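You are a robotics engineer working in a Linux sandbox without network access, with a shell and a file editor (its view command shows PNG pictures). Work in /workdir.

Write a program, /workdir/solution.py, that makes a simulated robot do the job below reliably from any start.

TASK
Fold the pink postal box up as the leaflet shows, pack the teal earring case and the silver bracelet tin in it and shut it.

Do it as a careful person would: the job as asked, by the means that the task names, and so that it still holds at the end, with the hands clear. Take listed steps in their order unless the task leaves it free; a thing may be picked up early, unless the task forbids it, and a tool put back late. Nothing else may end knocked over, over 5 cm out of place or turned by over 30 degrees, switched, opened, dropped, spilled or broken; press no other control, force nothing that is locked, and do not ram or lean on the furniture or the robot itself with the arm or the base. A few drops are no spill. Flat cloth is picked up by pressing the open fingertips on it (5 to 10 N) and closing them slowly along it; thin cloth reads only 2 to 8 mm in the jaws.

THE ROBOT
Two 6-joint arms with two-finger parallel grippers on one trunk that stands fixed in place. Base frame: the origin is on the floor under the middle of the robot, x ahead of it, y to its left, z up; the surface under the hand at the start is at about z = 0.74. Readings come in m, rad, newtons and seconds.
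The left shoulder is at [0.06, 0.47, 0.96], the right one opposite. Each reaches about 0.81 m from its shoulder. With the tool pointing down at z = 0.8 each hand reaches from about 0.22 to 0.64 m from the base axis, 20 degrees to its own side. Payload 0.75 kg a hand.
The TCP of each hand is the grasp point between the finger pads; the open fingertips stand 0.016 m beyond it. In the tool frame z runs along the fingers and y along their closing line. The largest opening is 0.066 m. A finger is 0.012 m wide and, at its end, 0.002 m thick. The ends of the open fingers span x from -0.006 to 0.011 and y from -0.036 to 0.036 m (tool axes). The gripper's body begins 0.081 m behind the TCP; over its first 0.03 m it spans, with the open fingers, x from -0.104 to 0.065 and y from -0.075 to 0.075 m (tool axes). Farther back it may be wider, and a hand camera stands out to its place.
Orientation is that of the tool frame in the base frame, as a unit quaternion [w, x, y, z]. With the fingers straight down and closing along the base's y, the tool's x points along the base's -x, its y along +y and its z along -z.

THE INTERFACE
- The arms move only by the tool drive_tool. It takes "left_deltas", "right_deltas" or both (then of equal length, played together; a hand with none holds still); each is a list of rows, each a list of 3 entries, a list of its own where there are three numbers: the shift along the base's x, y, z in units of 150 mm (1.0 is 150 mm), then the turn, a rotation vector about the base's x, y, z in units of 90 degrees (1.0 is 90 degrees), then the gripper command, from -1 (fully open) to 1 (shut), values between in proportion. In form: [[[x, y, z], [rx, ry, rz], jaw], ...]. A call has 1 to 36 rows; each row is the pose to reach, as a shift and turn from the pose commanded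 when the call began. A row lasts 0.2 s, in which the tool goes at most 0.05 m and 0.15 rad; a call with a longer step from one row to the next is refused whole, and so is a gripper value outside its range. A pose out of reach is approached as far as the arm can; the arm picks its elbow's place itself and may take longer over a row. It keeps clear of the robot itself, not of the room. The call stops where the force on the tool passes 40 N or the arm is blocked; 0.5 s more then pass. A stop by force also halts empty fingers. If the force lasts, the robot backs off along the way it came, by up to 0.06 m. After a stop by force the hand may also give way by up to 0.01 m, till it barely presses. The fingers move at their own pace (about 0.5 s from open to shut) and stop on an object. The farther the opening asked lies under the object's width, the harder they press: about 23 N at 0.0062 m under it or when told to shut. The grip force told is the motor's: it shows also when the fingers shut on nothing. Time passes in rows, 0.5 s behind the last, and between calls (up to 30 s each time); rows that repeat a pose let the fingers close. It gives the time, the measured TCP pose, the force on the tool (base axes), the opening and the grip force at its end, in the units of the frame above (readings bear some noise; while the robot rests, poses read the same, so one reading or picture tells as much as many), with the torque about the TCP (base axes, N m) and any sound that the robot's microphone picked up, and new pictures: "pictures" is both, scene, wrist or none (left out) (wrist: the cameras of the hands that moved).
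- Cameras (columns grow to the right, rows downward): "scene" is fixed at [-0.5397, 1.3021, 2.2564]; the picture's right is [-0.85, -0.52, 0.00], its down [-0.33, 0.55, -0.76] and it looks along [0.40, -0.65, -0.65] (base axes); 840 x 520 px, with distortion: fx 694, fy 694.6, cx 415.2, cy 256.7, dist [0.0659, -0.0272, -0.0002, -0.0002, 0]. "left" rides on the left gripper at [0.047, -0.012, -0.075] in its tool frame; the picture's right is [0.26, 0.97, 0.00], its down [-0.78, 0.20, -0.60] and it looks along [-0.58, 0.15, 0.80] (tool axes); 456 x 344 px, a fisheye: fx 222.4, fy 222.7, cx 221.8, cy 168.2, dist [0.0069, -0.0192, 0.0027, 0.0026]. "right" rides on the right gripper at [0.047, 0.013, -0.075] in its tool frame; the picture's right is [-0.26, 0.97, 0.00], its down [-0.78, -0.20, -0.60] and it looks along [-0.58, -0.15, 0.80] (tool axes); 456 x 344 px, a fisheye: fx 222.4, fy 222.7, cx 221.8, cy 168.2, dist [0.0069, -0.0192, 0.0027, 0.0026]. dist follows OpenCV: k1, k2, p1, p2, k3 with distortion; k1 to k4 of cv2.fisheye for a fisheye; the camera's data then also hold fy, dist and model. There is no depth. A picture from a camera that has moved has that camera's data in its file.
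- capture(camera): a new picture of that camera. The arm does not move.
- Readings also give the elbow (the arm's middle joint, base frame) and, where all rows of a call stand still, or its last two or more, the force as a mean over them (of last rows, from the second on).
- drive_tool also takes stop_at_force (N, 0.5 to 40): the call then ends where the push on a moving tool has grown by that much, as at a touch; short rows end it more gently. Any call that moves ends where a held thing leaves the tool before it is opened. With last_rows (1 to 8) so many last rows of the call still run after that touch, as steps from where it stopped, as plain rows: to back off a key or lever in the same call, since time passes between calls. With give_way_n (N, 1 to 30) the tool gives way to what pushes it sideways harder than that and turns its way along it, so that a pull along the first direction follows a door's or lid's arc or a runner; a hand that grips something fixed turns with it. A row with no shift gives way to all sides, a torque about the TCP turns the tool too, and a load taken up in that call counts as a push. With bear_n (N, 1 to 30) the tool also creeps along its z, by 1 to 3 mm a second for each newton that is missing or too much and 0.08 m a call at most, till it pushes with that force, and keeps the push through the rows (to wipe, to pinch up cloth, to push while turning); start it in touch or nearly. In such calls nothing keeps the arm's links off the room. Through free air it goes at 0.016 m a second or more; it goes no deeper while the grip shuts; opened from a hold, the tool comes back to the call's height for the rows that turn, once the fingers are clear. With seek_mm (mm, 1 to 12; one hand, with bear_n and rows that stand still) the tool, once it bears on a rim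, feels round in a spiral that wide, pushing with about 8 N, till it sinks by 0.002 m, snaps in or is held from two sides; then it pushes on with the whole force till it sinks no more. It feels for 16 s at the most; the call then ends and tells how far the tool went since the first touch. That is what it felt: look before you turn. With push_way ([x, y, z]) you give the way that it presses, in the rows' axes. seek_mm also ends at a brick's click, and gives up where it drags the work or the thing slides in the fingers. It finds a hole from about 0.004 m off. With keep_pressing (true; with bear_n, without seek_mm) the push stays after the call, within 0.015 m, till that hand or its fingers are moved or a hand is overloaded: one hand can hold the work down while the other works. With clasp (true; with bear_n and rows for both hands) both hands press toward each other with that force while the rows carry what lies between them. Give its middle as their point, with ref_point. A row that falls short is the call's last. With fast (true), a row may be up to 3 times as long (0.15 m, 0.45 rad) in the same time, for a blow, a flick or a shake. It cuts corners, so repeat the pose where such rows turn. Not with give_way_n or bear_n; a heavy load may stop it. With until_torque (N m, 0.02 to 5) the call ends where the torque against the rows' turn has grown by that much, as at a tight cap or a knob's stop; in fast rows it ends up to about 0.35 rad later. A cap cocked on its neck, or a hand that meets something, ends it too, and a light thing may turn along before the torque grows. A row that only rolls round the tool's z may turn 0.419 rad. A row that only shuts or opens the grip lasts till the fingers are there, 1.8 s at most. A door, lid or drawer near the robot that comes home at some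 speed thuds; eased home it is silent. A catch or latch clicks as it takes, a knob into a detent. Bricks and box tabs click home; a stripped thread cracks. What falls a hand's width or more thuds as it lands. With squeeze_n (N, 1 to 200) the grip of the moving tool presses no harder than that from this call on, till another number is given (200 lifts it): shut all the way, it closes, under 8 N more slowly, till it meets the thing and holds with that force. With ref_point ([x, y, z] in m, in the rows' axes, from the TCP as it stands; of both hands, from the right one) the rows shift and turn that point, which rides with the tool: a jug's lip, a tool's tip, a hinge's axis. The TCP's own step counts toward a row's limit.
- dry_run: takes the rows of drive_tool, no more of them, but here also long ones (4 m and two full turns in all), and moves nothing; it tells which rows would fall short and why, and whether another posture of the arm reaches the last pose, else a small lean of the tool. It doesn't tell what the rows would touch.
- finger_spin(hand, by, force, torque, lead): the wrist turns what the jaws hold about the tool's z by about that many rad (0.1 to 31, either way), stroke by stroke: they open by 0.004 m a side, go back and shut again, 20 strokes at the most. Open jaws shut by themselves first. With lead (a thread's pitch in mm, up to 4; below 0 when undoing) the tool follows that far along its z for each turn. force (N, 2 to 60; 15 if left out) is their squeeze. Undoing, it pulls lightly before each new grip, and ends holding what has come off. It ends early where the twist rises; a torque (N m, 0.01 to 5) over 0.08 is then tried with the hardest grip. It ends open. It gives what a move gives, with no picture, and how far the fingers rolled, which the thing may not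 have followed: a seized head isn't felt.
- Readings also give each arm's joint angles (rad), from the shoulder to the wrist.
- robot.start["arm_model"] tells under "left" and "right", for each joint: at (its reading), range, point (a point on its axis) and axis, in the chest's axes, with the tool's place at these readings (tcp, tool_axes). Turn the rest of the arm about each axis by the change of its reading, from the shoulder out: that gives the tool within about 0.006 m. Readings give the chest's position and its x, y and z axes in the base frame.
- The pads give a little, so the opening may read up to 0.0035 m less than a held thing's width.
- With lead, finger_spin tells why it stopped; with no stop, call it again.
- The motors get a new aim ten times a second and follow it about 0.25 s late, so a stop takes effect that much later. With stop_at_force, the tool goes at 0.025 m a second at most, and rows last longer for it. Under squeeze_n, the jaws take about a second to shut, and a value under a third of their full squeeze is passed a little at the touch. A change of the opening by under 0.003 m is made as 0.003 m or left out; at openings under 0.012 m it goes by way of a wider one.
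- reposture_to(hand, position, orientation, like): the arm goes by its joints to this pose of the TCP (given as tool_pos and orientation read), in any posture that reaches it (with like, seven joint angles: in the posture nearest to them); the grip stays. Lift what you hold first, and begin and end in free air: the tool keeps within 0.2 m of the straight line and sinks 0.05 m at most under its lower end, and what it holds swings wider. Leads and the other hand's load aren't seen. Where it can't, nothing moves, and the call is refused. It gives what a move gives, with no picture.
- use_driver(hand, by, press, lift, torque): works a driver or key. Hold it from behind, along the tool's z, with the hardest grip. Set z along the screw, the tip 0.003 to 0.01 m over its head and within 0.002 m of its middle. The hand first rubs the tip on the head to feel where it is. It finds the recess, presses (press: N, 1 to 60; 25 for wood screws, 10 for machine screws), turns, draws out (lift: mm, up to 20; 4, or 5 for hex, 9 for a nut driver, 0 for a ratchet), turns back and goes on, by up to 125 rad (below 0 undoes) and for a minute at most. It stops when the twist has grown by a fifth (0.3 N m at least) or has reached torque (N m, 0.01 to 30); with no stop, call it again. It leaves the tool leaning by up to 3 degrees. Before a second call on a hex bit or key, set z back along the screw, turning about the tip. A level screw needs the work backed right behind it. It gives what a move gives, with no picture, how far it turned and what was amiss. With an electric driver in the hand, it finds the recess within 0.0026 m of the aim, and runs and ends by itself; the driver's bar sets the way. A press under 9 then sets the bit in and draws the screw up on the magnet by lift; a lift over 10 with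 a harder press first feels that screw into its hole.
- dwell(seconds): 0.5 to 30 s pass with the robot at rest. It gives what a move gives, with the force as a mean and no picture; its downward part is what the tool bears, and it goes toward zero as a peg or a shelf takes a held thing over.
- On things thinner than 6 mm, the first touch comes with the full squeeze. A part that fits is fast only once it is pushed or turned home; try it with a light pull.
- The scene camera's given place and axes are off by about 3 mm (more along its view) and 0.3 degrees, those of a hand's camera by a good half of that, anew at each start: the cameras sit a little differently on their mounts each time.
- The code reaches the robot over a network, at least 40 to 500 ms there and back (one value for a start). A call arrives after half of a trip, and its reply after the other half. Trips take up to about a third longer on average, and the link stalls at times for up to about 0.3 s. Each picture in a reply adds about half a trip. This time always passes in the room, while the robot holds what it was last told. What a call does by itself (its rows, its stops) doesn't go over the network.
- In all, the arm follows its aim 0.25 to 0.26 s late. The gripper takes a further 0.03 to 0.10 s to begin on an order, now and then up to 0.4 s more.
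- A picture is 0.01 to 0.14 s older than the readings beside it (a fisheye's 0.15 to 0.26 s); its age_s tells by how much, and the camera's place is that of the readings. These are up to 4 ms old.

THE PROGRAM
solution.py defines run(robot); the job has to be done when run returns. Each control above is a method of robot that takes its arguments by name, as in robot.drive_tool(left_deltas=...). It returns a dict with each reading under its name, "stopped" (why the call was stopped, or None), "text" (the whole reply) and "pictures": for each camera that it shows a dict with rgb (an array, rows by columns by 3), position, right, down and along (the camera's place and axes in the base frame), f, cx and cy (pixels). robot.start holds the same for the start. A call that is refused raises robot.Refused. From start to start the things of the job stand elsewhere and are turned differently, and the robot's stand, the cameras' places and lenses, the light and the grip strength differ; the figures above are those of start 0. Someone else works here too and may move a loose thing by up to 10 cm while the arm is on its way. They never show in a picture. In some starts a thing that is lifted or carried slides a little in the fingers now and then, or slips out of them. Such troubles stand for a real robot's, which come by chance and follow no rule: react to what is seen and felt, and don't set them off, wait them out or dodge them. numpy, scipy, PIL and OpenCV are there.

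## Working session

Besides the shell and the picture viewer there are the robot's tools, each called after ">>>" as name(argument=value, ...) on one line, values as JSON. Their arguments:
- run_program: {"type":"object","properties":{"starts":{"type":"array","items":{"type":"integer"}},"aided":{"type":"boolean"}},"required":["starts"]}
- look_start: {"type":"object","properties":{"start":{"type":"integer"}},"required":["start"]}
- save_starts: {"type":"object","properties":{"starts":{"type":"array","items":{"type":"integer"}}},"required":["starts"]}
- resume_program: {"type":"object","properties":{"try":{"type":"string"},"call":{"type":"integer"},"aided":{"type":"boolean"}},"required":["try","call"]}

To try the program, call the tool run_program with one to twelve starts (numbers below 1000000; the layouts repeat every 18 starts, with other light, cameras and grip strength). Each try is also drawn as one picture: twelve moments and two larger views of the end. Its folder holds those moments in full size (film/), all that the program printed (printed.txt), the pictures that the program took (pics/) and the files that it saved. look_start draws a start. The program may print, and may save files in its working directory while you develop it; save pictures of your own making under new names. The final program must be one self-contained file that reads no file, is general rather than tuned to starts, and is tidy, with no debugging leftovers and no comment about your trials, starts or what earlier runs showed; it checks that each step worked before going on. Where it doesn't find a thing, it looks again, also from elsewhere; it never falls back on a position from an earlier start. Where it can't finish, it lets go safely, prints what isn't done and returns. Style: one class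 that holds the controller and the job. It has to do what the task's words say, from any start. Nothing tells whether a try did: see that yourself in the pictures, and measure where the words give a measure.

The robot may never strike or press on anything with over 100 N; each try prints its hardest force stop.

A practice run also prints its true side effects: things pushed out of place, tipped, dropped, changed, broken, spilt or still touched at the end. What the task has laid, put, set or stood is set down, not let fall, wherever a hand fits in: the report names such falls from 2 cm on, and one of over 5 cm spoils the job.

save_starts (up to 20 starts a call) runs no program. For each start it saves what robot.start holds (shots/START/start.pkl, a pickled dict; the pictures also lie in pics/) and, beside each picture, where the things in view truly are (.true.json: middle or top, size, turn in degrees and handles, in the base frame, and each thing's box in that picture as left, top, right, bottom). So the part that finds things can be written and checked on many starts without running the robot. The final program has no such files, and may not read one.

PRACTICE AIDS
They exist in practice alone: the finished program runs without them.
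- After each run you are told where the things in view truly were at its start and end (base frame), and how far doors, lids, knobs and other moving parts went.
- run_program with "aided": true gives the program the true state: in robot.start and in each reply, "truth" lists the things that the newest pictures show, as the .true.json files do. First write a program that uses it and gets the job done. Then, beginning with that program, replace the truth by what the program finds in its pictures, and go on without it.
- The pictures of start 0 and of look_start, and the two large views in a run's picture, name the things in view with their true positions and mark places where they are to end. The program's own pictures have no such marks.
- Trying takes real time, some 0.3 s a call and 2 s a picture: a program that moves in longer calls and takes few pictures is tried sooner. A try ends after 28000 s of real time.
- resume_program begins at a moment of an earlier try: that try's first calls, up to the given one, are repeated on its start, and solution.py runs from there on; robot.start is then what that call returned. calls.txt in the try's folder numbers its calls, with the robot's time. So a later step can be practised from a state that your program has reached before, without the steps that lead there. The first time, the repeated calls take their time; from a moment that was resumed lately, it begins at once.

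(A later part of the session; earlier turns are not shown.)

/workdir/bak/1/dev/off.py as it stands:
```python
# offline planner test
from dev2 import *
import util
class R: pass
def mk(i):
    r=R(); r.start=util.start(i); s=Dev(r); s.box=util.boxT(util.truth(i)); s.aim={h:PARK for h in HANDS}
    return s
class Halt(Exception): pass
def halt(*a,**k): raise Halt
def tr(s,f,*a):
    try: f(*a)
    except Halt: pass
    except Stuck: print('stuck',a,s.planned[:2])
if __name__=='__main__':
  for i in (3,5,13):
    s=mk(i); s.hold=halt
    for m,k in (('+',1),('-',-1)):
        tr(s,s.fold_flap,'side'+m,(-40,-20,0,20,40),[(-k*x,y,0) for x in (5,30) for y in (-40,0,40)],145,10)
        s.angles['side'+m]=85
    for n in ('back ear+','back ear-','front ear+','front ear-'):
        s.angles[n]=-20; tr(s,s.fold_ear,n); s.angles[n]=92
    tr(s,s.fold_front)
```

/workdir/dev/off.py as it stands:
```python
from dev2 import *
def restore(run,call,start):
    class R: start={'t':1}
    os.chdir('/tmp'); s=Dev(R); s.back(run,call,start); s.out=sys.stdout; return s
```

>>> run_program(starts=[20,21,23,24,29,31], aided=true)

```text
start 20: the program ran to its end; ended at 1275 s after 388 calls; force stops 0; side effects: none; picture: runs/085_start20/film.png
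truly, at the start (base frame, m): pink postal box middle [0.432, 0.089, 0.741], turned -164.0 degrees; teal earring case middle [0.324, -0.427, 0.757], turned -34.0 degrees; pink postal box inside top [0.432, 0.087, 0.743], turned -164.0 degrees; silver bracelet tin middle [0.381, -0.358, 0.757], turned -40.0 degrees; pink postal box right back ear middle [0.345, -0.027, 0.741], turned to 0.0 degrees (shut 90.0, open 0.0); pink postal box right side middle [0.321, 0.057, 0.741], turned to -0.0 degrees (shut 90.0, open 0.0); pink postal box back wall middle [0.457, 0.001, 0.741], turned to -0.0 degrees (shut 90.0, open 0.0); pink postal box right front ear middle [0.297, 0.141, 0.741], turned to -0.0 degrees (shut 90.0, open 0.0); pink postal box right lid wing middle [0.382, -0.112, 0.741], turned to 0.0 degrees (shut 90.0, open 0.0); pink postal box lid middle [0.48, -0.081, 0.741], turned to -0.0 degrees (shut 90.0, open 0.0); pink postal box front wall middle [0.407, 0.176, 0.741], turned to -0.0 degrees (shut 90.0, open 0.0); grey order pad middle [0.353, -0.392, 0.744], turned -40.0 degrees; pink postal box wall top middle [0.398, 0.207, 0.741], turned to -0.0 degrees (shut 90.0, open 0.0); pink postal box left back ear middle [0.567, 0.036, 0.741], turned to 0.0 degrees (shut 90.0, open 0.0); pink postal box left side middle [0.543, 0.121, 0.741], turned to -0.0 degrees (shut 90.0, open 0.0); pink postal box inner wall middle [0.389, 0.238, 0.741], turned to -0.0 degrees (shut 90.0, open 0.0)
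truly, at the end (base frame, m): pink postal box middle [0.341, 0.12, 0.742], turned -164.0 degrees; teal earring case middle [0.324, -0.427, 0.757], turned -34.0 degrees; pink postal box inside top [0.341, 0.119, 0.743], turned -164.0 degrees; silver bracelet tin middle [0.381, -0.358, 0.757], turned -40.0 degrees; grey order pad middle [0.353, -0.392, 0.744], turned -40.0 degrees; pink postal box wall top middle [0.324, 0.177, 0.8], turned to 80.8 degrees (shut 90.0, open 0.0); pink postal box left front ear middle [0.38, 0.193, 0.771], turned to 89.6 degrees (shut 90.0, open 0.0); pink postal box front wall middle [0.324, 0.18, 0.771], turned to 89.6 degrees (shut 90.0, open 0.0); pink postal box inner wall middle [0.326, 0.173, 0.772], turned to 98.4 degrees (shut 90.0, open 0.0); pink postal box left side middle [0.425, 0.145, 0.771], turned to 88.8 degrees (shut 90.0, open 0.0)
truly, parts that move: pink postal box right back ear turns from 90 (shut) to 0 (open) degrees: 0 at the start, -44.3 to 152.5 on the way, 88.6 at the end; pink postal box right side turns from 90 (shut) to 0 (open) degrees: -0 at the start, -0 to 151.1 on the way, 88.8 at the end; pink postal box back wall turns from 90 (shut) to 0 (open) degrees: -0 at the start, -0.7 to 0.4 on the way, -0 at the end; pink postal box right front ear turns from 90 (shut) to 0 (open) degrees: -0 at the start, -44.4 to 151.5 on the way, 89.6 at the end; pink postal box right lid wing turns from 90 (shut) to 0 (open) degrees: 0 at the start, 0 to 0.6 on the way, 0.6 at the end; pink postal box lid turns from 90 (shut) to 0 (open) degrees: -0 at the start, -0.3 to 0.3 on the way, 0 at the end; pink postal box front wall turns from 90 (shut) to 0 (open) degrees: -0 at the start, -0.1 to 90.5 on the way, 89.6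 at the end; pink postal box wall top turns from 90 (shut) to 0 (open) degrees: -0 at the start, -0.1 to 80.9 on the way, 80.8 at the end
raising a side: the box is not where it was
raising a side: the box is not where it was
locking the inner wall: the box is not where it was
raising a wing: the box is not where it was
raising a wing: the box is not where it was
raising a wing: the box is not where it was
raising a wing: the box is not where it was
raising a wing: the box is not where it was
Given up: raising a wing did not work. Not done: raising a wing, raising a wing, raising the flap, raising the back wall, packing the earring case, packing the bracelet tin, shutting the lid

start 21: the program ran to its end; ended at 1492 s after 521 calls; force stops 0; side effects: none; picture: runs/085_start21/film.png
truly, at the start (base frame, m): pink postal box middle [0.387, 0.05, 0.741], turned 160.0 degrees; teal earring case middle [0.39, -0.355, 0.757], turned 170.0 degrees; pink postal box inside top [0.387, 0.048, 0.743], turned 160.0 degrees; silver bracelet tin middle [0.365, -0.441, 0.757], turned 164.0 degrees; pink postal box back wall middle [0.356, -0.035, 0.741], turned to -0.0 degrees (shut 90.0, open 0.0); pink postal box right side middle [0.279, 0.09, 0.741], turned to -0.0 degrees (shut 90.0, open 0.0); pink postal box right back ear middle [0.248, 0.008, 0.741], turned to 0.0 degrees (shut 90.0, open 0.0); pink postal box front wall middle [0.419, 0.135, 0.741], turned to -0.0 degrees (shut 90.0, open 0.0); pink postal box left side middle [0.496, 0.009, 0.741], turned to -0.0 degrees (shut 90.0, open 0.0); pink postal box right front ear middle [0.309, 0.172, 0.741], turned to -0.0 degrees (shut 90.0, open 0.0); pink postal box lid middle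 [0.326, -0.116, 0.741], turned to -0.0 degrees (shut 90.0, open 0.0); pink postal box left back ear middle [0.465, -0.073, 0.741], turned to 0.0 degrees (shut 90.0, open 0.0); pink postal box wall top middle [0.43, 0.165, 0.741], turned to -0.0 degrees (shut 90.0, open 0.0); pink postal box right lid wing middle [0.229, -0.083, 0.741], turned to 0.0 degrees (shut 90.0, open 0.0); pink postal box left front ear middle [0.526, 0.092, 0.741], turned to -0.0 degrees (shut 90.0, open 0.0); pink postal box inner wall middle [0.441, 0.195, 0.741], turned to -0.0 degrees (shut 90.0, open 0.0)
truly, at the end (base frame, m): pink postal box inside top [0.369, 0.042, 0.743], turned -156.0 degrees; grey order pad middle [0.378, -0.398, 0.744], turned 164.0 degrees; pink postal box wall top middle [0.345, 0.098, 0.8], turned to 80.9 degrees (shut 90.0, open 0.0)
truly, parts that move: pink postal box back wall turns from 90 (shut) to 0 (open) degrees: -0 at the start, -0.7 to 90.5 on the way, 87.9 at the end; pink postal box right side turns from 90 (shut) to 0 (open) degrees: -0 at the start, -0 to 149.1 on the way, 89.6 at the end; pink postal box right back ear turns from 90 (shut) to 0 (open) degrees: 0 at the start, -36.6 to 155.6 on the way, 89.5 at the end; pink postal box front wall turns from 90 (shut) to 0 (open) degrees: -0 at the start, -0.1 to 90.5 on the way, 89.6 at the end; pink postal box left side turns from 90 (shut) to 0 (open) degrees: -0 at the start, -0 to 142.3 on the way, 89.6 at the end; pink postal box right front ear turns from 90 (shut) to 0 (open) degrees: -0 at the start, -36.7 to 154 on the way, 89.6 at the end; pink postal box lid turns from 90 (shut) to 0 (open) degrees: -0 at the start, -0.3 to 93.6 on the way, 93.6 at the end; pink postal box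 left back ear turns from 90 (shut) to 0 (open) degrees: 0 at the start, -16.6 to 151.7 on the way, 89.5 at the end
locking the inner wall: the arm fell short
packing the earring case: the box is not where it was
The box is folded, packed and shut.

start 23: the program ran to its end; ended at 1031 s after 264 calls; force stops 0; side effects: none; picture: runs/085_start23/film.png
truly, at the start (base frame, m): pink postal box middle [0.413, 0.028, 0.741], turned 175.0 degrees; teal earring case middle [0.457, -0.371, 0.757], turned 115.0 degrees; pink postal box inside top [0.413, 0.026, 0.743], turned 175.0 degrees; silver bracelet tin middle [0.371, -0.4, 0.757], turned 109.0 degrees; pink postal box right side middle [0.298, 0.038, 0.741], turned to -0.0 degrees (shut 90.0, open 0.0); pink postal box right front ear middle [0.306, 0.126, 0.741], turned to -0.0 degrees (shut 90.0, open 0.0); pink postal box front wall middle [0.421, 0.118, 0.741], turned to -0.0 degrees (shut 90.0, open 0.0); pink postal box right back ear middle [0.29, -0.049, 0.741], turned to 0.0 degrees (shut 90.0, open 0.0); pink postal box back wall middle [0.405, -0.062, 0.741], turned to -0.0 degrees (shut 90.0, open 0.0); pink postal box wall top middle [0.424, 0.151, 0.741], turned to -0.0 degrees (shut 90.0, open 0.0); pink postal box inner wall middle [0.427, 0.182, 0.741], turned to -0.0 degrees (shut 90.0, open 0.0); pink postal box lid flap middle [0.39, -0.228, 0.741], turned to -0.0 degrees (shut 90.0, open 0.0); pink postal box left side middle [0.528, 0.018, 0.741], turned to -0.0 degrees (shut 90.0, open 0.0); grey order pad middle [0.414, -0.385, 0.744], turned 109.0 degrees; pink postal box left front ear middle [0.536, 0.105, 0.741], turned to -0.0 degrees (shut 90.0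, open 0.0); pink postal box right lid wing middle [0.294, -0.141, 0.741], turned to 0.0 degrees (shut 90.0, open 0.0)
truly, at the end (base frame, m): pink postal box middle [0.381, 0.008, 0.741], turned -144.0 degrees; teal earring case middle [0.457, -0.371, 0.757], turned 115.0 degrees; pink postal box inside top [0.382, 0.007, 0.743], turned -144.0 degrees; silver bracelet tin middle [0.371, -0.4, 0.757], turned 109.0 degrees; grey order pad middle [0.414, -0.385, 0.744], turned 109.0 degrees; pink postal box right lid wing middle [0.403, -0.197, 0.742], turned to 0.1 degrees (shut 90.0, open 0.0); pink postal box left front ear middle [0.404, 0.132, 0.77], turned to -2.7 degrees (shut 90.0, open 0.0); pink postal box inner wall middle [0.29, 0.134, 0.742], turned to -0.0 degrees (shut 90.0, open 0.0)
truly, parts that move: pink postal box right side turns from 90 (shut) to 0 (open) degrees: -0 at the start, -0.1 to 154.9 on the way, 88.6 at the end; pink postal box right front ear turns from 90 (shut) to 0 (open) degrees: -0 at the start, -55.4 to -0 on the way, -27.8 at the end; pink postal box front wall turns from 90 (shut) to 0 (open) degrees: -0 at the start, -0 to 0.3 on the way, 0.1 at the end; pink postal box right back ear turns from 90 (shut) to 0 (open) degrees: 0 at the start, -57.9 to 157 on the way, 91.2 at the end; pink postal box back wall turns from 90 (shut) to 0 (open) degrees: -0 at the start, -0 to 0.3 on the way, 0 at the end; pink postal box wall top turns from 90 (shut) to 0 (open) degrees: -0 at the start, -0 to -0 on the way, -0 at the end; pink postal box inner wall turns from 90 (shut) to 0 (open) degrees: -0 at the start, -0 to -0 on the way, -0 at the end; pink postal box lid flap turns from 90 (shut) to 0 (open) degrees: -0 at the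 start, -0 to -0 on the way, -0 at the end
turning an ear in: the box is not where it was
turning an ear in: the box is not where it was
turning an ear in: the box is not where it was
turning an ear in: the box is not where it was
turning an ear in: the box is not where it was
turning an ear in: the box is not where it was
turning an ear in: the box is not where it was
turning an ear in: the box is not where it was
turning an ear in: the box is not where it was
Given up: turning an ear in did not work. Not done: turning an ear in, turning an ear in, turning an ear in, lifting the inner wall, locking the inner wall, raising a wing, raising a wing, raising the flap, raising the back wall, packing the earring case, packing the bracelet tin, shutting the lid

start 24: the program ran to its end; ended at 1107 s after 363 calls; force stops 0; side effects: none; picture: runs/085_start24/film.png
truly, at the start (base frame, m): pink postal box middle [0.3, 0.159, 0.741], turned -137.0 degrees; teal earring case middle [0.567, -0.157, 0.757], turned -50.0 degrees; pink postal box inside top [0.301, 0.157, 0.743], turned -137.0 degrees; silver bracelet tin middle [0.642, -0.107, 0.757], turned -56.0 degrees; pink postal box left side middle [0.384, 0.238, 0.741], turned to -0.0 degrees (shut 90.0, open 0.0); pink postal box left back ear middle [0.444, 0.174, 0.741], turned to 0.0 degrees (shut 90.0, open 0.0); pink postal box left front ear middle [0.324, 0.302, 0.741], turned to -0.0 degrees (shut 90.0, open 0.0); pink postal box back wall middle [0.362, 0.093, 0.741], turned to -0.0 degrees (shut 90.0, open 0.0); pink postal box front wall middle [0.238, 0.225, 0.741], turned to -0.0 degrees (shut 90.0, open 0.0); pink postal box wall top middle [0.215, 0.248, 0.741],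 turned to -0.0 degrees (shut 90.0, open 0.0); pink postal box inner wall middle [0.193, 0.271, 0.741], turned to -0.0 degrees (shut 90.0, open 0.0); pink postal box left lid wing middle [0.498, 0.099, 0.741], turned to 0.0 degrees (shut 90.0, open 0.0); pink postal box lid middle [0.421, 0.031, 0.741], turned to -0.0 degrees (shut 90.0, open 0.0); pink postal box right side middle [0.216, 0.079, 0.741], turned to -0.0 degrees (shut 90.0, open 0.0); pink postal box right back ear middle [0.276, 0.016, 0.741], turned to 0.0 degrees (shut 90.0, open 0.0); pink postal box right front ear middle [0.156, 0.143, 0.741], turned to -0.0 degrees (shut 90.0, open 0.0)
truly, at the end (base frame, m): pink postal box middle [0.359, 0.036, 0.742], turned 158.0 degrees; teal earring case middle [0.567, -0.157, 0.757], turned -50.0 degrees; pink postal box inside top [0.358, 0.034, 0.744], turned 158.0 degrees; silver bracelet tin middle [0.642, -0.107, 0.757], turned -56.0 degrees; pink postal box lid flap middle [0.261, -0.202, 0.739], turned to -0.1 degrees (shut 90.0, open 0.0); pink postal box left lid wing middle [0.386, -0.169, 0.741], turned to 0.8 degrees (shut 90.0, open 0.0); pink postal box right front ear middle [0.327, 0.112, 0.771], turned to 89.6 degrees (shut 90.0, open 0.0); pink postal box wall top middle [0.38, 0.09, 0.801], turned to 81.2 degrees (shut 90.0, open 0.0); pink postal box lid middle [0.292, -0.127, 0.74], turned to -0.6 degrees (shut 90.0, open 0.0)
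truly, parts that move: pink postal box left side turns from 90 (shut) to 0 (open) degrees: -0 at the start, -0 to 152.7 on the way, 91.3 at the end; pink postal box left back ear turns from 90 (shut) to 0 (open) degrees: 0 at the start, -50.1 to 156.4 on the way, 91.4 at the end; pink postal box left front ear turns from 90 (shut) to 0 (open) degrees: -0 at the start, -50.1 to 151.1 on the way, 89.6 at the end; pink postal box back wall turns from 90 (shut) to 0 (open) degrees: -0 at the start, -13.2 to 1.2 on the way, -0.7 at the end; pink postal box front wall turns from 90 (shut) to 0 (open) degrees: -0 at the start, -0.1 to 90.5 on the way, 89.6 at the end; pink postal box wall top turns from 90 (shut) to 0 (open) degrees: -0 at the start, -0.1 to 97.6 on the way, 81.2 at the end; pink postal box inner wall turns from 90 (shut) to 0 (open) degrees: -0 at the start, -0.1 to 109.9 on the way, 98 at the end; pink postal box left lid wing turns from 90 (shut) to 0 (open) degrees: 0 at the start, 0 to 0.8 on the way, 0.8 at the end
locking the inner wall: the arm fell short
locking the inner wall: the arm fell short
raising a wing: the box is not where it was
raising a wing: the box is not where it was
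raising a wing: the box is not where it was
raising a wing: the box is not where it was
raising a wing: the box is not where it was
Given up: raising a wing did not work. Not done: raising a wing, raising a wing, raising the flap, raising the back wall, packing the earring case, packing the bracelet tin, shutting the lid

start 29: the program did not end by itself; ended at 112 s after 24 calls; force stops 0; side effects: none; picture: runs/085_start29/film.png
truly, at the start (base frame, m): pink postal box middle [0.357, 0.195, 0.741], turned -153.0 degrees; teal earring case middle [0.619, -0.093, 0.757], turned -139.0 degrees; pink postal box inside top [0.357, 0.194, 0.743], turned -153.0 degrees; silver bracelet tin middle [0.67, -0.167, 0.757], turned -145.0 degrees; pink postal box left front ear middle [0.42, 0.326, 0.741], turned to -0.0 degrees (shut 90.0, open 0.0); pink postal box left side middle [0.46, 0.248, 0.741], turned to -0.0 degrees (shut 90.0, open 0.0); pink postal box front wall middle [0.315, 0.276, 0.741], turned to -0.0 degrees (shut 90.0, open 0.0); pink postal box wall top middle [0.301, 0.305, 0.741], turned to -0.0 degrees (shut 90.0, open 0.0); pink postal box left back ear middle [0.499, 0.17, 0.741], turned to 0.0 degrees (shut 90.0, open 0.0); pink postal box inner wall middle [0.286, 0.334, 0.741], turned to -0.0 degrees (shut 90.0, open 0.0); pink postal box back wall middle [0.398, 0.115, 0.741], turned to -0.0 degrees (shut 90.0, open 0.0); leaflet middle [0.65, 0.416, 0.873], turned -32.0 degrees; pink postal box right front ear middle [0.214, 0.221, 0.741], turned to -0.0 degrees (shut 90.0, open 0.0); pink postal box right side middle [0.254, 0.143, 0.741], turned to -0.0 degrees (shut 90.0, open 0.0); pink postal box left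 lid wing middle [0.53, 0.083, 0.741], turned to 0.0 degrees (shut 90.0, open 0.0); pink postal box lid middle [0.437, 0.039, 0.741], turned to -0.0 degrees (shut 90.0, open 0.0)
truly, at the end (base frame, m): pink postal box middle [0.357, 0.195, 0.741], turned -153.0 degrees; teal earring case middle [0.619, -0.093, 0.757], turned -139.0 degrees; pink postal box inside top [0.357, 0.194, 0.743], turned -153.0 degrees; silver bracelet tin middle [0.67, -0.167, 0.757], turned -145.0 degrees; pink postal box left side middle [0.46, 0.248, 0.741], turned to -0.0 degrees (shut 90.0, open 0.0); pink postal box left back ear middle [0.499, 0.17, 0.741], turned to 0.0 degrees (shut 90.0, open 0.0); pink postal box lid middle [0.437, 0.039, 0.741], turned to -0.0 degrees (shut 90.0, open 0.0); pink postal box left front ear middle [0.42, 0.326, 0.741], turned to -0.0 degrees (shut 90.0, open 0.0); pink postal box back wall middle [0.398, 0.115, 0.741], turned to -0.0 degrees (shut 90.0, open 0.0); pink postal box right lid wing middle [0.347, -0.011, 0.741], turned to 0.0 degrees (shut 90.0, open 0.0); pink postal box lid flap middle [0.474, -0.033, 0.741], turned to -0.0 degrees (shut 90.0, open 0.0); pink postal box left lid wing middle [0.53, 0.083, 0.741], turned to 0.0 degrees (shut 90.0, open 0.0); pink postal box right back ear middle [0.294, 0.065, 0.741], turned to 0.0 degrees (shut 90.0, open 0.0); pink postal box front wall middle [0.315, 0.276, 0.741], turned to -0.0 degrees (shut 90.0, open 0.0); pink postal box wall top middle [0.301, 0.305, 0.741], turned to -0.0 degrees (shut 90.0, open 0.0); pink postal box right side middle [0.254, 0.143, 0.741], turned to -0.0 degrees (shut 90.0, open 0.0)
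truly, parts that move: pink postal box left front ear turns from 90 (shut) to 0 (open) degrees: -0 at the start, -0 to -0 on the way, -0 at the end; pink postal box left side turns from 90 (shut) to 0 (open) degrees: -0 at the start, -0 to -0 on the way, -0 at the end; pink postal box front wall turns from 90 (shut) to 0 (open) degrees: -0 at the start, -0 to -0 on the way, -0 at the end; pink postal box wall top turns from 90 (shut) to 0 (open) degrees: -0 at the start, -0 to -0 on the way, -0 at the end; pink postal box left back ear turns from 90 (shut) to 0 (open) degrees: 0 at the start, 0 to 0 on the way, 0 at the end; pink postal box inner wall turns from 90 (shut) to 0 (open) degrees: -0 at the start, -0 to -0 on the way, -0 at the end; pink postal box back wall turns from 90 (shut) to 0 (open) degrees: -0 at the start, -0 to -0 on the way, -0 at the end; pink postal box right front ear turns from 90 (shut) to 0 (open) degrees: -0 at the start, -0 to -0 on the way, -0 at the end

start 31: the program ran to its end; ended at 1835 s after 656 calls; force stops 2, the hardest at 40 N; side effects: none; picture: runs/085_start31/film.png
truly, at the start (base frame, m): pink postal box middle [0.318, 0.14, 0.741], turned -131.0 degrees; teal earring case middle [0.663, -0.146, 0.757], turned 71.0 degrees; pink postal box inside top [0.32, 0.139, 0.743], turned -131.0 degrees; silver bracelet tin middle [0.581, -0.108, 0.757], turned 65.0 degrees; pink postal box back wall middle [0.387, 0.081, 0.741], turned to -0.0 degrees (shut 90.0, open 0.0); pink postal box front wall middle [0.25, 0.199, 0.741], turned to -0.0 degrees (shut 90.0, open 0.0); pink postal box right side middle [0.243, 0.053, 0.741], turned to -0.0 degrees (shut 90.0, open 0.0); pink postal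 box left side middle [0.394, 0.228, 0.741], turned to -0.0 degrees (shut 90.0, open 0.0); pink postal box wall top middle [0.225, 0.221, 0.741], turned to -0.0 degrees (shut 90.0, open 0.0); pink postal box right back ear middle [0.309, -0.005, 0.741], turned to 0.0 degrees (shut 90.0, open 0.0); pink postal box left back ear middle [0.46, 0.17, 0.741], turned to 0.0 degrees (shut 90.0, open 0.0); pink postal box right front ear middle [0.177, 0.11, 0.741], turned to -0.0 degrees (shut 90.0, open 0.0); pink postal box left front ear middle [0.327, 0.285, 0.741], turned to -0.0 degrees (shut 90.0, open 0.0); pink postal box inner wall middle [0.201, 0.241, 0.741], turned to -0.0 degrees (shut 90.0, open 0.0); pink postal box lid middle [0.452, 0.025, 0.741], turned to -0.0 degrees (shut 90.0, open 0.0); pink postal box right lid wing middle [0.387, -0.055, 0.741], turned to 0.0 degrees (shut 90.0, open 0.0)
truly, at the end (base frame, m): pink postal box middle [0.454, 0.026, 0.741], turned -167.0 degrees; teal earring case middle [0.425, 0.007, 0.752], turned -168.0 degrees; pink postal box inside top [0.454, 0.024, 0.743], turned -167.0 degrees; silver bracelet tin middle [0.496, 0.005, 0.752], turned -118.0 degrees; pink postal box right lid wing middle [0.414, -0.159, 0.791], turned to 96.0 degrees (shut 90.0, open 0.0); pink postal box lid flap middle [0.507, -0.209, 0.787], turned to 47.7 degrees (shut 90.0, open 0.0); leaflet middle [0.639, 0.294, 0.873], turned -57.0 degrees
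truly, parts that move: pink postal box back wall turns from 90 (shut) to 0 (open) degrees: -0 at the start, -0.7 to 90.5 on the way, 30.9 at the end; pink postal box front wall turns from 90 (shut) to 0 (open) degrees: -0 at the start, -0.1 to 90.5 on the way, 89.6 at the end; pink postal box right side turns from 90 (shut) to 0 (open) degrees: -0 at the start, -0 to 149.6 on the way, 89.7 at the end; pink postal box left side turns from 90 (shut) to 0 (open) degrees: -0 at the start, -0 to 152.2 on the way, 88.9 at the end; pink postal box wall top turns from 90 (shut) to 0 (open) degrees: -0 at the start, -0.1 to 97.4 on the way, 81.5 at the end; pink postal box right back ear turns from 90 (shut) to 0 (open) degrees: 0 at the start, -39.5 to 151.1 on the way, 87.8 at the end; pink postal box left back ear turns from 90 (shut) to 0 (open) degrees: 0 at the start, -48.6 to 152.9 on the way, 85.4 at the end; pink postal box right front ear turns from 90 (shut) to 0 (open) degrees: -0 at the start, -31.3 to 154.3 on the way, 89.6 at the end
raising a side: stopped in row 5 (left hand): the force on the tool passed its limit at 40 N (the readings are from after the stop); the commanded pose is now the measured one
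raising a side: stopped in row 6 (right hand): the force on the tool passed its limit at 40 N (the readings are from after the stop); the commanded pose is now the measured one
raising a side: the box is not where it was
packing the earring case: the earring case is not where it was
shutting the lid: the arm fell short
shutting the lid: the arm fell short
drawing back: refused: it found no way there; nothing moved
drawing back: refused: it found no way there; nothing moved
drawing back: refused: it found no way there; nothing moved
Given up: the hands do not come free. Not done: shutting the lid
drawing back: refused: it found no way there; nothing moved
```

```bash
cd /workdir; cat runs/085_start29/printed.txt | tail; ls runs/085_start29; tail -3 runs/085_start29/detail.txt; for s in 20 21 23 24 31; do echo "## $s"; grep -B1 "RECOVER" runs/085_start$s/detail.txt | grep -v "^--\|RECOVER" | cut -c1-200; tail -1 runs/085_start$s/detail.txt; done
```

```text
calls.txt
detail.txt
film
film.png
pics
printed.txt
solution.py
calib #24 rms 0.61 box 6,-0,0,-0.2 l 1.0,-0.0,0.3,-2.2,0.2,-4.5 r 0.3,-0.0,0.2,-1.3,1.1,-0.9
pad 0.635,-0.130 0.70 leaflet 0.599,0.336,-33 0.89
== raising a side #24 t=112 real=53
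## 20
  look #27 r sh 0.02 n 2 err 1,5,-0,-1.1 
  look #37 r sh 0.14 n 10 err 1,5,0,-1.6 
  look #257 r sh 0.39 n 101 err 2,1,2,-1.7 
  look #311 r sh 0.43 n 52 err 1,-2,4,-1.0 
  look #327 r sh 0.34 n 34 err -1,2,1,-1.9 
  look #344 r sh 0.23 n 22 err -7,4,0,-2.3 
  look #358 r sh 0.22 n 20 err -6,4,-0,-1.9 
  look #373 r sh 0.25 n 22 err -7,2,-0,-2.3 
  inspect #382  sh 0.65 n 344 err -0,3,0,-1.0 top=90(81)! inner=90(98)!
END 388 t 1275.3 real 872
## 21
   >> 298 left hand out of reach, approached as far as the arm can: row 9 (row 9: joint 6 at its end (1 is at the shoulder); short by 0.012 m and 0.105 rad)
  look #423 r sh 0.44 n 109 err 3,-3,-0,0.1 
END 521 t 1491.5 real 847
## 23
  look #90 r sh 0.38 n 38 err 7,-4,-0,1.3 
  look #113 r sh 0.43 n 42 err 5,-5,-0,1.3 
  look #127 r sh 0.30 n 28 err 6,-5,-0,1.0 
  look #151 r sh 0.35 n 36 err 7,-4,-1,0.9 
  look #187 l sh 0.42 n 48 err 4,-3,-0,1.4 
  look #202 l sh 0.34 n 39 err 4,-5,-0,1.4 
  look #217 l sh 0.42 n 60 err 4,-3,-0,1.1 
  look #231 l sh 0.33 n 43 err 4,-4,-0,1.2 
  look #248 l sh 0.37 n 45 err 4,-4,-0,1.2 
  inspect #258  sh 0.80 n 424 err 3,-3,0,1.2 eF-=-0(-3) eB-=-0(-3)
END 264 t 1031.1 real 849
## 24
   >> 249 right hand out of reach, approached as far as the arm can: row 1 (row 1: the arm would meet the other arm; short by 0.004 m and 0.0 rad)
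   >> 275 left hand out of reach, approached as far as the arm can: row 8 (row 8: joint 6 at its end (1 is at the shoulder); short by 0.007 m and 0.07 rad)
  look #290 r sh 0.10 n 7 err -16,-11,0,-2.2 
  look #304 r sh 0.21 n 12 err -6,-7,0,0.3 
  look #320 r sh 0.21 n 15 err -4,-16,2,0.7 
  look #334 r sh 0.18 n 25 err -0,-8,0,0.8 
  look #348 r sh 0.17 n 24 err 0,-10,0,0.4 
  inspect #357  sh 0.82 n 526 err -3,-3,0,0.7 top=90(81)! inner=90(98)!
END 363 t 1106.6 real 665
## 31
   >> 61 stopped in row 5 (left hand): the force on the tool passed its limit at 40 N (the readings are from after the stop); the commanded pose is now the mea
   >> 90 stopped in row 6 (right hand): the force on the tool passed its limit at 40 N (the readings are from after the stop); the commanded pose is now the me
  look #115 r sh 0.30 n 31 err 3,2,0,-0.9 
  locate #520 case 0.71 at 0.449,-0.001 err 0,-2,0
   >> 611 right hand out of reach, approached as far as the arm can: row 1 (row 1: joint 2 at its end (1 is at the shoulder); short by 0.008 m and 0.087 rad)
   >> 646 left hand out of reach, approached as far as the arm can: row 8 (row 8: the arm would meet the other arm; short by 0.004 m and 0.017 rad)
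END 652 t 1835.4 real 1094
```

```bash
cd /workdir; cat src/a_view.py src/a_wmatch.py; cat dev/viz.py
```

```text
def camera_pose(pic):
    u, _, v = np.linalg.svd(np.column_stack([pic['right'], pic['down'], pic['along']]))
    return pose(pic['position'], u @ v)


def rims(step=.006):
    """Points along the panels' rims: panel's number, place, outward direction, and the crease's number (0: cut)."""
    rows = []
    for k, name in enumerate(NAMES):
        joined = [k] + [j for j, child in enumerate(NAMES) if PANELS[child][0] == name]
        for a, b in zip(OUTLINES[name], np.roll(OUTLINES[name], -1, 0)):
            middle = apply(CREASES[name], np.r_[(a + b) / 2, 0])
            on = [j for j in joined if j and abs(apply(inv(CREASES[NAMES[j]]), middle)[0]) < 1e-4]
            n, out = int(np.linalg.norm(b - a) / step), unit(b - a)[::-1] * [1, -1]
            rows += [(k, *(a + (b - a) * (i + .5) / n), 0, *out, 0, max(on, default=0)) for i in range(n)]
    rows = np.array(rows)
    return rows[:, 0].astype(int), rows[:, 1:4], rows[:, 4:7], rows[:, 7].astype(int)


def fences(outline):
    """The half planes of a convex outline, padded to eight."""
    out = unit(np.roll(outline, -1, 0) - outline)[:, ::-1] * [1, -1]
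    return np.resize(np.c_[out, -(out * outline).sum(1)], (8, 3))


def lineage(name):
    return {name} | lineage(PANELS[name][0]) if name else set()


RIM_PANEL, RIM_POINT, RIM_OUT, RIM_CREASE = rims()
FENCES = np.array([fences(OUTLINES[name]) for name in NAMES])
MOVED_BY = np.array([[crease in lineage(name) for crease in NAMES[1:]] for name in NAMES])
FINE_OUTLINES = [np.c_[np.linspace(o, np.roll(o, -1, 0), 4, False, axis=1).reshape(-1, 2), np.zeros(4 * len(o))]
                 for o in OUTLINES.values()]


def box_frames(box, angles):
    return box @ np.array(list(panel_frames(angles).values()))


def first_hit(frames, eye, P, margin=0.):
    """For rays from the eye through points: the first panel met (-1: none), and how far beyond the point."""
    R, origin = frames[:, :3, :3], frames[:, :3, 3]
    e, d = np.einsum('kij,ki->kj', R, eye - origin), unit(P - eye) @ R
    t = (np.sign(e[:, 2:]) * CARD / 2 - e[:, 2:]) / (d[..., 2] + 1e-12)
    at = e[:, None, :2] + t[..., None] * d[..., :2]
    inside = (at @ np.swapaxes(FENCES[..., :2], 1, 2) + FENCES[:, None, :, 2]).max(-1) < margin
    t = np.where(inside & (t > 0), t, np.inf)
    return np.where(np.isfinite(t.min(0)), t.argmin(0), -1), t.min(0) - np.linalg.norm(P - eye, axis=1)


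class View:
    """A wrist picture, the pose of its camera, the arm's posture, and what the colours tell."""

    def __init__(self, pic, T, hand, q):
        self.pic, self.T, self.hand, self.q = pic, T, hand, q
        rgb = cv2.GaussianBlur(pic['rgb'].astype(np.float32), (0, 0), .7)
        level = rgb.mean(-1)
        self.red, self.blue = ((rgb[..., k] - rgb[..., 1]) / (level + 20) for k in (0, 2))
        self.pink, self.light = self.blue + .6 * self.red, np.log(level + 10)
        self.wood = np.clip((-.12 - self.blue + .15 * self.red) / .06, 0, 1)
        self.card = np.clip((self.pink - .025) / .05, -1, 1) * (rgb.min(-1) < 235)
        self.teal = np.clip(-self.red / .15 - 1, 0, 1)
        self.pale = np.log((rgb.min(-1) + 10) / (np.percentile(rgb.min(-1), 65) + 10))
        self.dark = (level < .4 * np.percentile(level, 80)) & (self.red < .25)
        self.hidden = np.zeros(level.shape, np.uint8)
        self.cover = cv2.dilate(cv2.morphologyEx(np.uint8(self.dark), cv2.MORPH_OPEN, np.ones((5, 5))), np.ones((5, 5)))

    def project(self, P, T=None):
        T = self.T if T is None else T
        Q, k = (np.asarray(P) - T[:3, 3]) @ T[:3, :3], self.pic['dist']
        r = np.hypot(Q[..., 0], Q[..., 1]) + 1e-12
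        a = np.arctan2(r, Q[..., 2])
        b = np.minimum(a * a, 2)
        s = a * (1 + b * (k[0] + b * (k[1] + b * (k[2] + b * k[3])))) / r
        return Q[..., :2] * s[..., None] * (self.pic['f'], self.pic['fy']) + (self.pic['cx'], self.pic['cy'])

    @staticmethod
    def read(image, uv, outside=0.):
        flat = np.float32(uv).reshape(-1, 2)
        grid = np.resize(flat, (len(flat) // 4096 + 1, min(len(flat), 4096), 2))
        out = cv2.remap(np.float32(image), grid, None, cv2.INTER_LINEAR, borderValue=[outside] * 4)
        return out.reshape((-1,) + image.shape[2:])[:len(flat)].reshape(uv.shape[:-1] + image.shape[2:])

    def fill(self, image, P, T=None, value=1):
        cv2.fillPoly(image, [np.int32(self.project(P, T) * 8)], value, shift=3)

    def hide_robot(self, fingers, P, r):
        """Leave out the own fingers, the other arm's balls and the black corners."""
        for finger in fingers:
            cv2.fillConvexPoly(self.hidden, cv2.convexHull(np.int32(self.project(finger))), 1)
        for uv, size in zip(self.project(P), self.pic['f'] * (r + .004) / np.linalg.norm(P - self.T[:3, 3], axis=1)):
            cv2.circle(self.hidden, (int(uv[0]), int(uv[1])), int(1.1 * size), 1, -1)
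        v, u = np.indices(self.hidden.shape)
        self.hidden = cv2.dilate(self.hidden | (np.hypot(u - self.pic['cx'], v - self.pic['cy']) > 222), np.ones((7, 7)))
        self.cover |= self.hidden

    def overlap(self, frames, T):
        """Pink minus other pixels within the box's outline."""
        mask = np.zeros_like(self.hidden)
        for frame, outline in zip(frames, FINE_OUTLINES):
            self.fill(mask, apply(frame, outline), T)
        return self.card[mask > self.cover].sum()

    def edges(self, frames, T):
        """The box's edges that show from T: rim numbers, points, pixels, normals in the picture, and which end the pink."""
        eye, R = T[:3, 3], frames[RIM_PANEL, :3, :3]
        P = (R @ RIM_POINT[..., None])[..., 0] + frames[RIM_PANEL, :3, 3]
        out, ray = (R @ RIM_OUT[..., None])[..., 0], unit(P - eye)
        face = -np.sign((ray * R[..., 2]).sum(1))[:, None] * R[..., 2]
        P = P + face * CARD / 2
        across = unit(np.cross(np.cross(out, face), ray))
        across *= np.sign((across * out).sum(1))[:, None]
        pixel = np.linalg.norm(P - eye, axis=1) / self.pic['f']
        own, _ = first_hit(frames, eye, P - out * .002)
        beyond, depth = first_hit(frames, eye, P + across * (2 * pixel + CARD)[:, None], .001)
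        parallel = np.abs((frames[beyond, :3, 2] * face).sum(1)) > .9
        level = parallel & (np.abs(((P - frames[beyond, :3, 3]) * face).sum(1)) < .004) & (beyond >= 0)
        band = (RIM_CREASE == 0) & (-(ray * out).sum(1) * CARD > 1.5 * pixel)
        uv = self.project(P, T)
        i = np.flatnonzero((own == RIM_PANEL) & (-(ray * face).sum(1) > .1) & ~level & ((beyond < 0) | band | ~parallel)
                           & ((depth > -.01) | (RIM_CREASE > 0)) & (self.read(self.cover, uv, 1) == 0))
        along = unit(self.project(P[i] + np.cross(out[i], face[i]) * 1e-4, T) - uv[i])[:, ::-1] * [1, -1]
        normal = along * np.sign(((self.project(P[i] + across[i] * 1e-4, T) - uv[i]) * along).sum(1))[:, None]
        return i, P[i], uv[i], normal, ((beyond < 0) | band)[i]

    def slopes(self, frames, T):
        """The edges that show and their panels, and how far they shift with the box's x, y, yaw, its angles and the camera's pose."""
        i, P, uv, normal, ends = self.edges(frames, T)
        g = np.stack([((self.project(P + 1e-5 * e, T) - uv) * normal).sum(1) for e in np.eye(3)], 1) / 1e-5
        middle = apply(frames[0], inv(CREASES['floor'])[:3, 3])
        bends = -(np.cross(P[:, None] - frames[1:, :3, 3], g[:, None]) * frames[1:, :3, 1]).sum(2) * MOVED_BY[RIM_PANEL[i]]
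        return RIM_PANEL[i], uv, normal, ends, np.c_[g[:, :2], np.cross(P - middle, g)[:, 2], bends], -np.c_[g, np.cross(P - T[:3, 3], g)]

    def steps(self, uv, normal, ends, reach):
        """How well the picture shows each edge at offsets along its normal."""
        offsets = np.arange(-reach - 1.5, reach + 1.6, .5)
        at = uv[:, None, None] + normal[:, None, None] * offsets[:, None, None] \
            + (normal[:, ::-1] * [1, -1])[:, None, None] * np.arange(-3, 4, 1.5)[:, None]
        seen = self.read(np.dstack([self.pink, self.light, 1. - self.cover]), at).mean(2)
        inner, outer = (seen[:, :-6] + seen[:, 1:-5]) / 2, (seen[:, 6:] + seen[:, 5:-1]) / 2
        drop = (inner[..., 0] - outer[..., 0]) / .12 * np.clip((inner[..., 0] + .02) / .05, 0, 1)
        shade = np.abs(inner[..., 1] - outer[..., 1]) / .25 * (np.minimum(inner[..., 0], outer[..., 0]) > .02)
        return offsets[3:-3], np.where(ends[:, None], drop, shade) * (np.minimum(inner[..., 2], outer[..., 2]) > .99)


def fit_box(views, box, angles, doubt, rounds=7):
    """Fit the box's edges to views. 'doubt' holds how far x, y, yaw, each angle and each camera may be off (m, rad)."""
    n, start = len(NAMES) + 2, np.radians([angles[name] for name in NAMES[1:]])
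    x = np.zeros(len(doubt))
    for k in range(rounds + 1):
        B = slid(box, x[:3])
        bent = dict(zip(NAMES[1:], np.degrees(start + x[3:n])))
        frames, cameras = box_frames(B, bent), [shifted(v.T, d) for v, d in zip(views, x[n:].reshape(-1, 6))]
        rows = []
        for j, (view, T) in enumerate(zip(views, cameras)):
            panel, uv, normal, ends, by_box, by_camera = view.slopes(frames, T)
            if not len(uv):
                continue
            J = np.zeros((len(uv), len(x)))
            J[:, :n], J[:, n + 6 * j:n + 6 * j + 6] = by_box, by_camera
            width = np.clip(np.linalg.norm(J * doubt, axis=1), 2, 16) * .6 ** k + 1
            offsets, strength = view.steps(uv, normal, ends, np.ceil(2.2 * width.max()))
            peak = (strength[:, 1:-1] >= strength[:, :-2]) & (strength[:, 1:-1] > strength[:, 2:])
            merit = peak * np.tanh(strength[:, 1:-1]) * np.exp(-.5 * (offsets[1:-1] / width[:, None] / 1.3) ** 2)
            best = merit.argmax(1) + 1
            a, b, c = (strength[np.arange(len(uv)), best + d] for d in (-1, 0, 1))
            found = (merit.max(1) > .05) & (b > .35)
            rows.append((J, offsets[best] + np.clip((a - c) / (a - 2 * b + c - 1e-9), -1, 1) / 4,
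                         found * np.minimum(b, 1) * np.where(ends, 1, .4), width, ends, panel))
        if not rows:
            return Fit(box, angles, cameras, -np.inf, 0., 0, np.diag(doubt ** -2.), [])
        J, error, weight, width, ends, panel = map(np.concatenate, zip(*rows))
        step = np.zeros(len(x))
        for scale in (1.5, .7, .5, .5):
            w = weight / (1 + ((error - J @ step) / (scale * width)) ** 2) / (1.5 * width) ** 2
            info = (J.T * w) @ J + np.diag(doubt ** -2.)
            step = np.linalg.solve(info, (J.T * w) @ error - x / doubt ** 2)
        x += step
    hit = (weight > 0) & (np.abs(error) < 1.5)
    score = sum(v.overlap(frames, T) for v, T in zip(views, cameras)) / 30 + (hit - np.where(ends, .6, .4)).sum()
    misfits = [name for k, name in enumerate(NAMES) if (.55 - hit[ends & (panel == k)]).sum() > 3]
    return Fit(B, bent, cameras, score, hit[ends].sum() / max(ends.sum(), 1), hit.sum(), info, misfits)


def oblong(x, y, a, b, z=0.):
    return np.array([(x + u * a / 2, y + v * b / 2, z) for u, v in ((-1, -1), (1, -1), (1, 1), (-1, 1))])


# The things to be packed, from above: the yaws to try, and qualities of the pixels with the pieces that have them.
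CIRCLE = turn(EZ, np.arange(0, 360, 15))[..., 0]
ITEMS = {
    'earring case': (np.arange(0, 90, 2), [
        (lambda view: view.teal, [oblong(x, y, .023, .023) for x, y in product((-.0155, .0155), repeat=2)])]),
    'bracelet tin': ([0], [
        (lambda view: 1.5 * view.pale, [CIRCLE * ITEM_WIDTH / 2]),
        (lambda view: 4 * view.red, [oblong(x, y, .004, .004) for x, y, _ in CIRCLE * .019])])}


def match(views, layers, middle, span, yaws, cell, rim, eye=100 * EZ):
    """Find a shape from above. A layer is a quality of the pixels, a height, and the convex pieces that have that
    quality; they are seen from 'eye', which is given from the shape. Returns the pose and the contrast to the rim."""
    size = int((max(np.hypot(*piece[:, :2].T).max() + piece[:, 2].max() for *_, pieces in layers for piece in pieces) + rim) / cell) + 1
    axes = [m + np.arange(-(s // cell) - size, s // cell + size + 1) * cell for m, s in zip(middle, np.resize(span, 2))]
    grid, maps = np.stack(np.meshgrid(*axes, [0.], indexing='ij'), -1)[:, :, 0], []
    for quality, height, _ in layers:
        seen = sum(view.read(np.dstack([quality(view), np.ones_like(view.red)]) * (1 - view.hidden[..., None]),
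                             view.project(grid + EZ * height)) for view in views)
        maps.append(seen[..., 0] / (seen[..., 1] + .2))
    disc, best = cv2.getStructuringElement(cv2.MORPH_ELLIPSE, (2 * int(rim / cell) + 1,) * 2), (-np.inf,)
    for yaw in yaws:
        score = 0
        for image, (*_, pieces) in zip(maps, layers):
            inside = np.zeros((2 * size + 1,) * 2, np.uint8)
            for piece in pieces:
                P = piece @ rot(EZ * yaw).T
                P = eye[:2] + (P[:, :2] - eye[:2]) * eye[2] / (eye[2] - P[:, 2:])
                cv2.fillConvexPoly(inside, cv2.convexHull(np.int32((P[:, ::-1] / cell + size) * 16)), 1, shift=4)
            ring = cv2.dilate(inside, disc) - inside
            score = score + cv2.matchTemplate(image, np.float32(inside / inside.sum() - ring / ring.sum()), cv2.TM_CCORR)
        i, j = np.unravel_index(score.argmax(), score.shape)
        if score[i, j] > best[0]:
            best = score[i, j], pose(grid[i + size, j + size] + EZ * TABLE, rot(EZ * yaw))
    return best[1], best[0] / len(layers)


# usage: viz.py run views call call ...   views: letters of x (Y-Z), y (X-Z), z (top), p (oblique)
from dev2 import *
import util
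def finger(s,w):
    sec=[(16,-1,10,2),(0,-3,12,5),(-20,-14,21,13),(-57,-28,31,25),(-75,-28,31,25)]
    return [np.array([(x,s*(w/2+y),z) for z,a,b,t in sec[i:i+2] for x in(a,b) for y in(0,t)])*MM for i in range(len(sec)-1)]
def draw(e,view,size=(420,300),sc=1.15,c=(0,30,55)):
    _,_,r,d=e; im=np.full((size[1],size[0],3),255,np.uint8); B=inv(d['tpose'])
    V={'x':np.array([[0,1,0],[0,0,1],[1,0,0.]]),'y':np.array([[1,0,0],[0,0,1],[0,-1,0.]]),'z':np.array([[0,1,0],[-1,0,0],[0,0,1.]])}
    V['p']=turn(EX,35)@V['x']@turn(EZ,30)
    V=V[view]; c=np.array(c)*MM
    def uv(P): Q=(P-c)@V.T; return np.c_[size[0]/2+Q[:,0]*1000*sc,size[1]/2-Q[:,1]*1000*sc],Q[:,2].mean()
    polys=[]
    for n,F in panel_frames(d['tang']).items():
        O=OUTLINES[n]; P=np.vstack([apply(F,np.c_[O,np.full(len(O),z)]) for z in(-CARD/2,CARD/2)])
        polys.append((*uv(P),(255,150,170) if 'ear' not in n and 'wing' not in n else (250,200,90)))
    for h,col in(('left',(60,90,220)),('right',(40,170,60))):
        T=B@d['tool'][h]; w=r.get(h+'_grip_width',0.066)*1000 if h+'_grip_width' in r else d.get('w',{}).get(h,.066)*1000
        for s in(1,-1):
            for P in finger(s,w): polys.append((*uv(apply(T,P)),col))
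        polys.append((*uv(apply(T,np.array(list(product((-38,30),(-75,75),(-81,-111))))*MM)),col))
    for u,z,col in sorted(polys,key=lambda p:p[1]):
        H=cv2.convexHull(np.int32(u*16)); o=im.copy(); cv2.fillConvexPoly(o,H,col,cv2.LINE_AA,4); im=cv2.addWeighted(o,.45,im,.55,0)
        cv2.polylines(im,[H],True,tuple(int(x*.5) for x in col),1,cv2.LINE_AA,4)
    cv2.putText(im,f"{d['n']} {view}",(4,14),0,.5,(0,0,0),1,cv2.LINE_AA)
    return im
if __name__=='__main__':
    log,_=util.load(glob.glob(f'/workdir/runs/{int(sys.argv[1]):03d}_*')[0]); views=sys.argv[2]
    w={}
    for e in log[1:]:
        for h in HANDS:
            if h+'_grip_width' in e[2]: w[h]=e[2][h+'_grip_width']
        e[3]['w']=dict(w)
    E={e[3]['n']:e for e in log[1:]}; calls=[int(a) for a in sys.argv[3:] if ',' not in a]
    kw={}
    for a in sys.argv[3:]:
        if ',' in a: v=[float(x) for x in a.split(',')]; kw=dict(c=v[:3],sc=v[3])
    util.sheet('viz',[draw(E[n],v,**kw) for n in calls for v in views],cols=3 if len(views)!=2 else 4 if len(calls)>3 else 2)
```

```bash
cd /workdir/dev; ls; cat w1.py; cat util.py
```

```text
__pycache__
_all.py
a1.py
a2.py
a3.py
a4.py
a5.py
a6.py
a7.py
a8.py
assemble.py
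base0.py
core.py
dev2.py
devbase.py
e1.py
e2.py
ed.py
f1.py
f2.py
f3.py
f4.py
fit0.py
i1.py
kin.py
land.pkl
layouts.pkl
lk.py
off.py
ov.py
p1.py
q.py
s1.py
s2.py
s3.py
s4.py
sviews.pkl
t1.py
t2.py
t3.py
t4.py
tl.py
tq.py
tr.py
trace.py
util.py
viz.py
w1.py
w2.py
xl.py
from off import *
def ev(arg):
    run,st=arg; out=[]
    s=restore(run,sorted(k for k in pickle.load(open(f'/workdir/runs/{run:03d}_start{st}/states.pkl','rb')) if k!='lens')[0],st)
    for f in pickle.load(open(f'/workdir/runs/{run:03d}_start{st}/fits.pkl','rb')):
        if f['what']!='inspect': continue
        log=[]; s.note=lambda w,*a: log.append(f'{AB.get(a[0],a[0])}:{a[1]}>{a[2]}')
        s.box,s.angles,s.loose=f['box'],f['angles'],f['loose']; V=[s.unpack(v) for v in f['views']]; t=time.time()
        fit=s.estimate(V,s.box,s.angles,.008,True)
        tang=dict(f['tang']); r=tang.get('top',0)+tang.get('inner',0); tang.update(top=min(r,90),inner=max(r-90,0))
        bad=' '.join(f'{AB.get(k,k)}={v:.0f}({tang[k]:.0f})' for k,v in fit.angles.items() if abs(v-tang.get(k,v))>5)
        if log or bad: out.append(f"{st} #{f['n']} sh {fit.share:.2f} {time.time()-t:.1f}s {' '.join(log)} | {bad}")
    return '\n'.join(out)
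if __name__=='__main__':
    from multiprocessing import Pool
    with Pool(2) as p:
        for t in p.imap(ev,[tuple(map(int,a.split(','))) for a in sys.argv[1:]]): print(t)
import cv2, numpy as np, json, pickle
from scipy.spatial.transform import Rotation as Rot
np.set_printoptions(suppress=True,precision=4,linewidth=200)
def start(i): return pickle.load(open(f'/workdir/shots/{i}/start.pkl','rb'))
def truth(i):
    T={}
    for c in ['scene','left','right']:
        for t in json.load(open(f'/workdir/shots/{i}/pics/000_{c}.true.json'))['things']: T[t['name']]=t
    return T
def camT(p):
    T=np.eye(4); R=np.column_stack([p['right'],p['down'],p['along']]); u,_,v=np.linalg.svd(R); T[:3,:3]=u@v; T[:3,3]=p['position']; return T
def proj(p,P,T=None):
    T=camT(p) if T is None else T
    Q=(np.asarray(P)-T[:3,3])@T[:3,:3]
    k=np.asarray(p['dist'])
    if p['model']=='fisheye':
        r=np.hypot(Q[...,0],Q[...,1])+1e-12; th=np.arctan2(r,Q[...,2]); t2=th*th
        s=th*(1+t2*(k[0]+t2*(k[1]+t2*(k[2]+t2*k[3]))))/r
        x,y=Q[...,0]*s,Q[...,1]*s
    else:
        a,b=Q[...,0]/Q[...,2],Q[...,1]/Q[...,2]; r2=a*a+b*b
        s=1+r2*(k[0]+r2*(k[1]+r2*k[4]))
        x=a*s+2*k[2]*a*b+k[3]*(r2+2*a*a); y=b*s+k[2]*(r2+2*b*b)+2*k[3]*a*b
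    return np.stack([p['f']*x+p['cx'],p['fy']*y+p['cy']],-1)
def boxT(T):
    b=T['pink postal box']
    # yaw from far pivots
    a=np.radians(b['yaw']); M=np.eye(4); M[:3,:3]=Rot.from_rotvec([0,0,a]).as_matrix(); M[:3,3]=[b['centre'][0],b['centre'][1],0.74]
    return M
def rectify(p,M,x0=-.17,x1=.17,y0=-.21,y1=.31,res=.0005,z=.003,T=None):
    X,Y=np.meshgrid(np.arange(x0,x1,res),np.arange(y1,y0,-res))
    P=np.stack([X,Y,np.full_like(X,z)],-1)@M[:3,:3].T+M[:3,3]
    uv=proj(p,P,T).astype(np.float32)
    return cv2.remap(p['rgb'],uv[...,0],uv[...,1],cv2.INTER_CUBIC)
def save(n,rgb): cv2.imwrite(f'/workdir/pics/{n}.png',rgb[...,::-1])
import glob
def lastrun(): return sorted(glob.glob('/workdir/runs/*'))[-1]
def load(run=None): return pickle.load(open((run or lastrun())+'/log.pkl','rb'))
def sheet(name,ims,cols=4,scale=1):
    ims=[cv2.resize(i,None,fx=scale,fy=scale,interpolation=cv2.INTER_CUBIC if scale>1 else cv2.INTER_AREA) if scale!=1 else i for i in ims]
    h=max(i.shape[0] for i in ims); w=max(i.shape[1] for i in ims)
    rows=(len(ims)+cols-1)//cols; S=np.zeros((rows*h,cols*w,3),np.uint8)
    for k,i in enumerate(ims): S[k//cols*h:k//cols*h+i.shape[0],k%cols*w:k%cols*w+i.shape[1]]=i
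    save(name,S)
```

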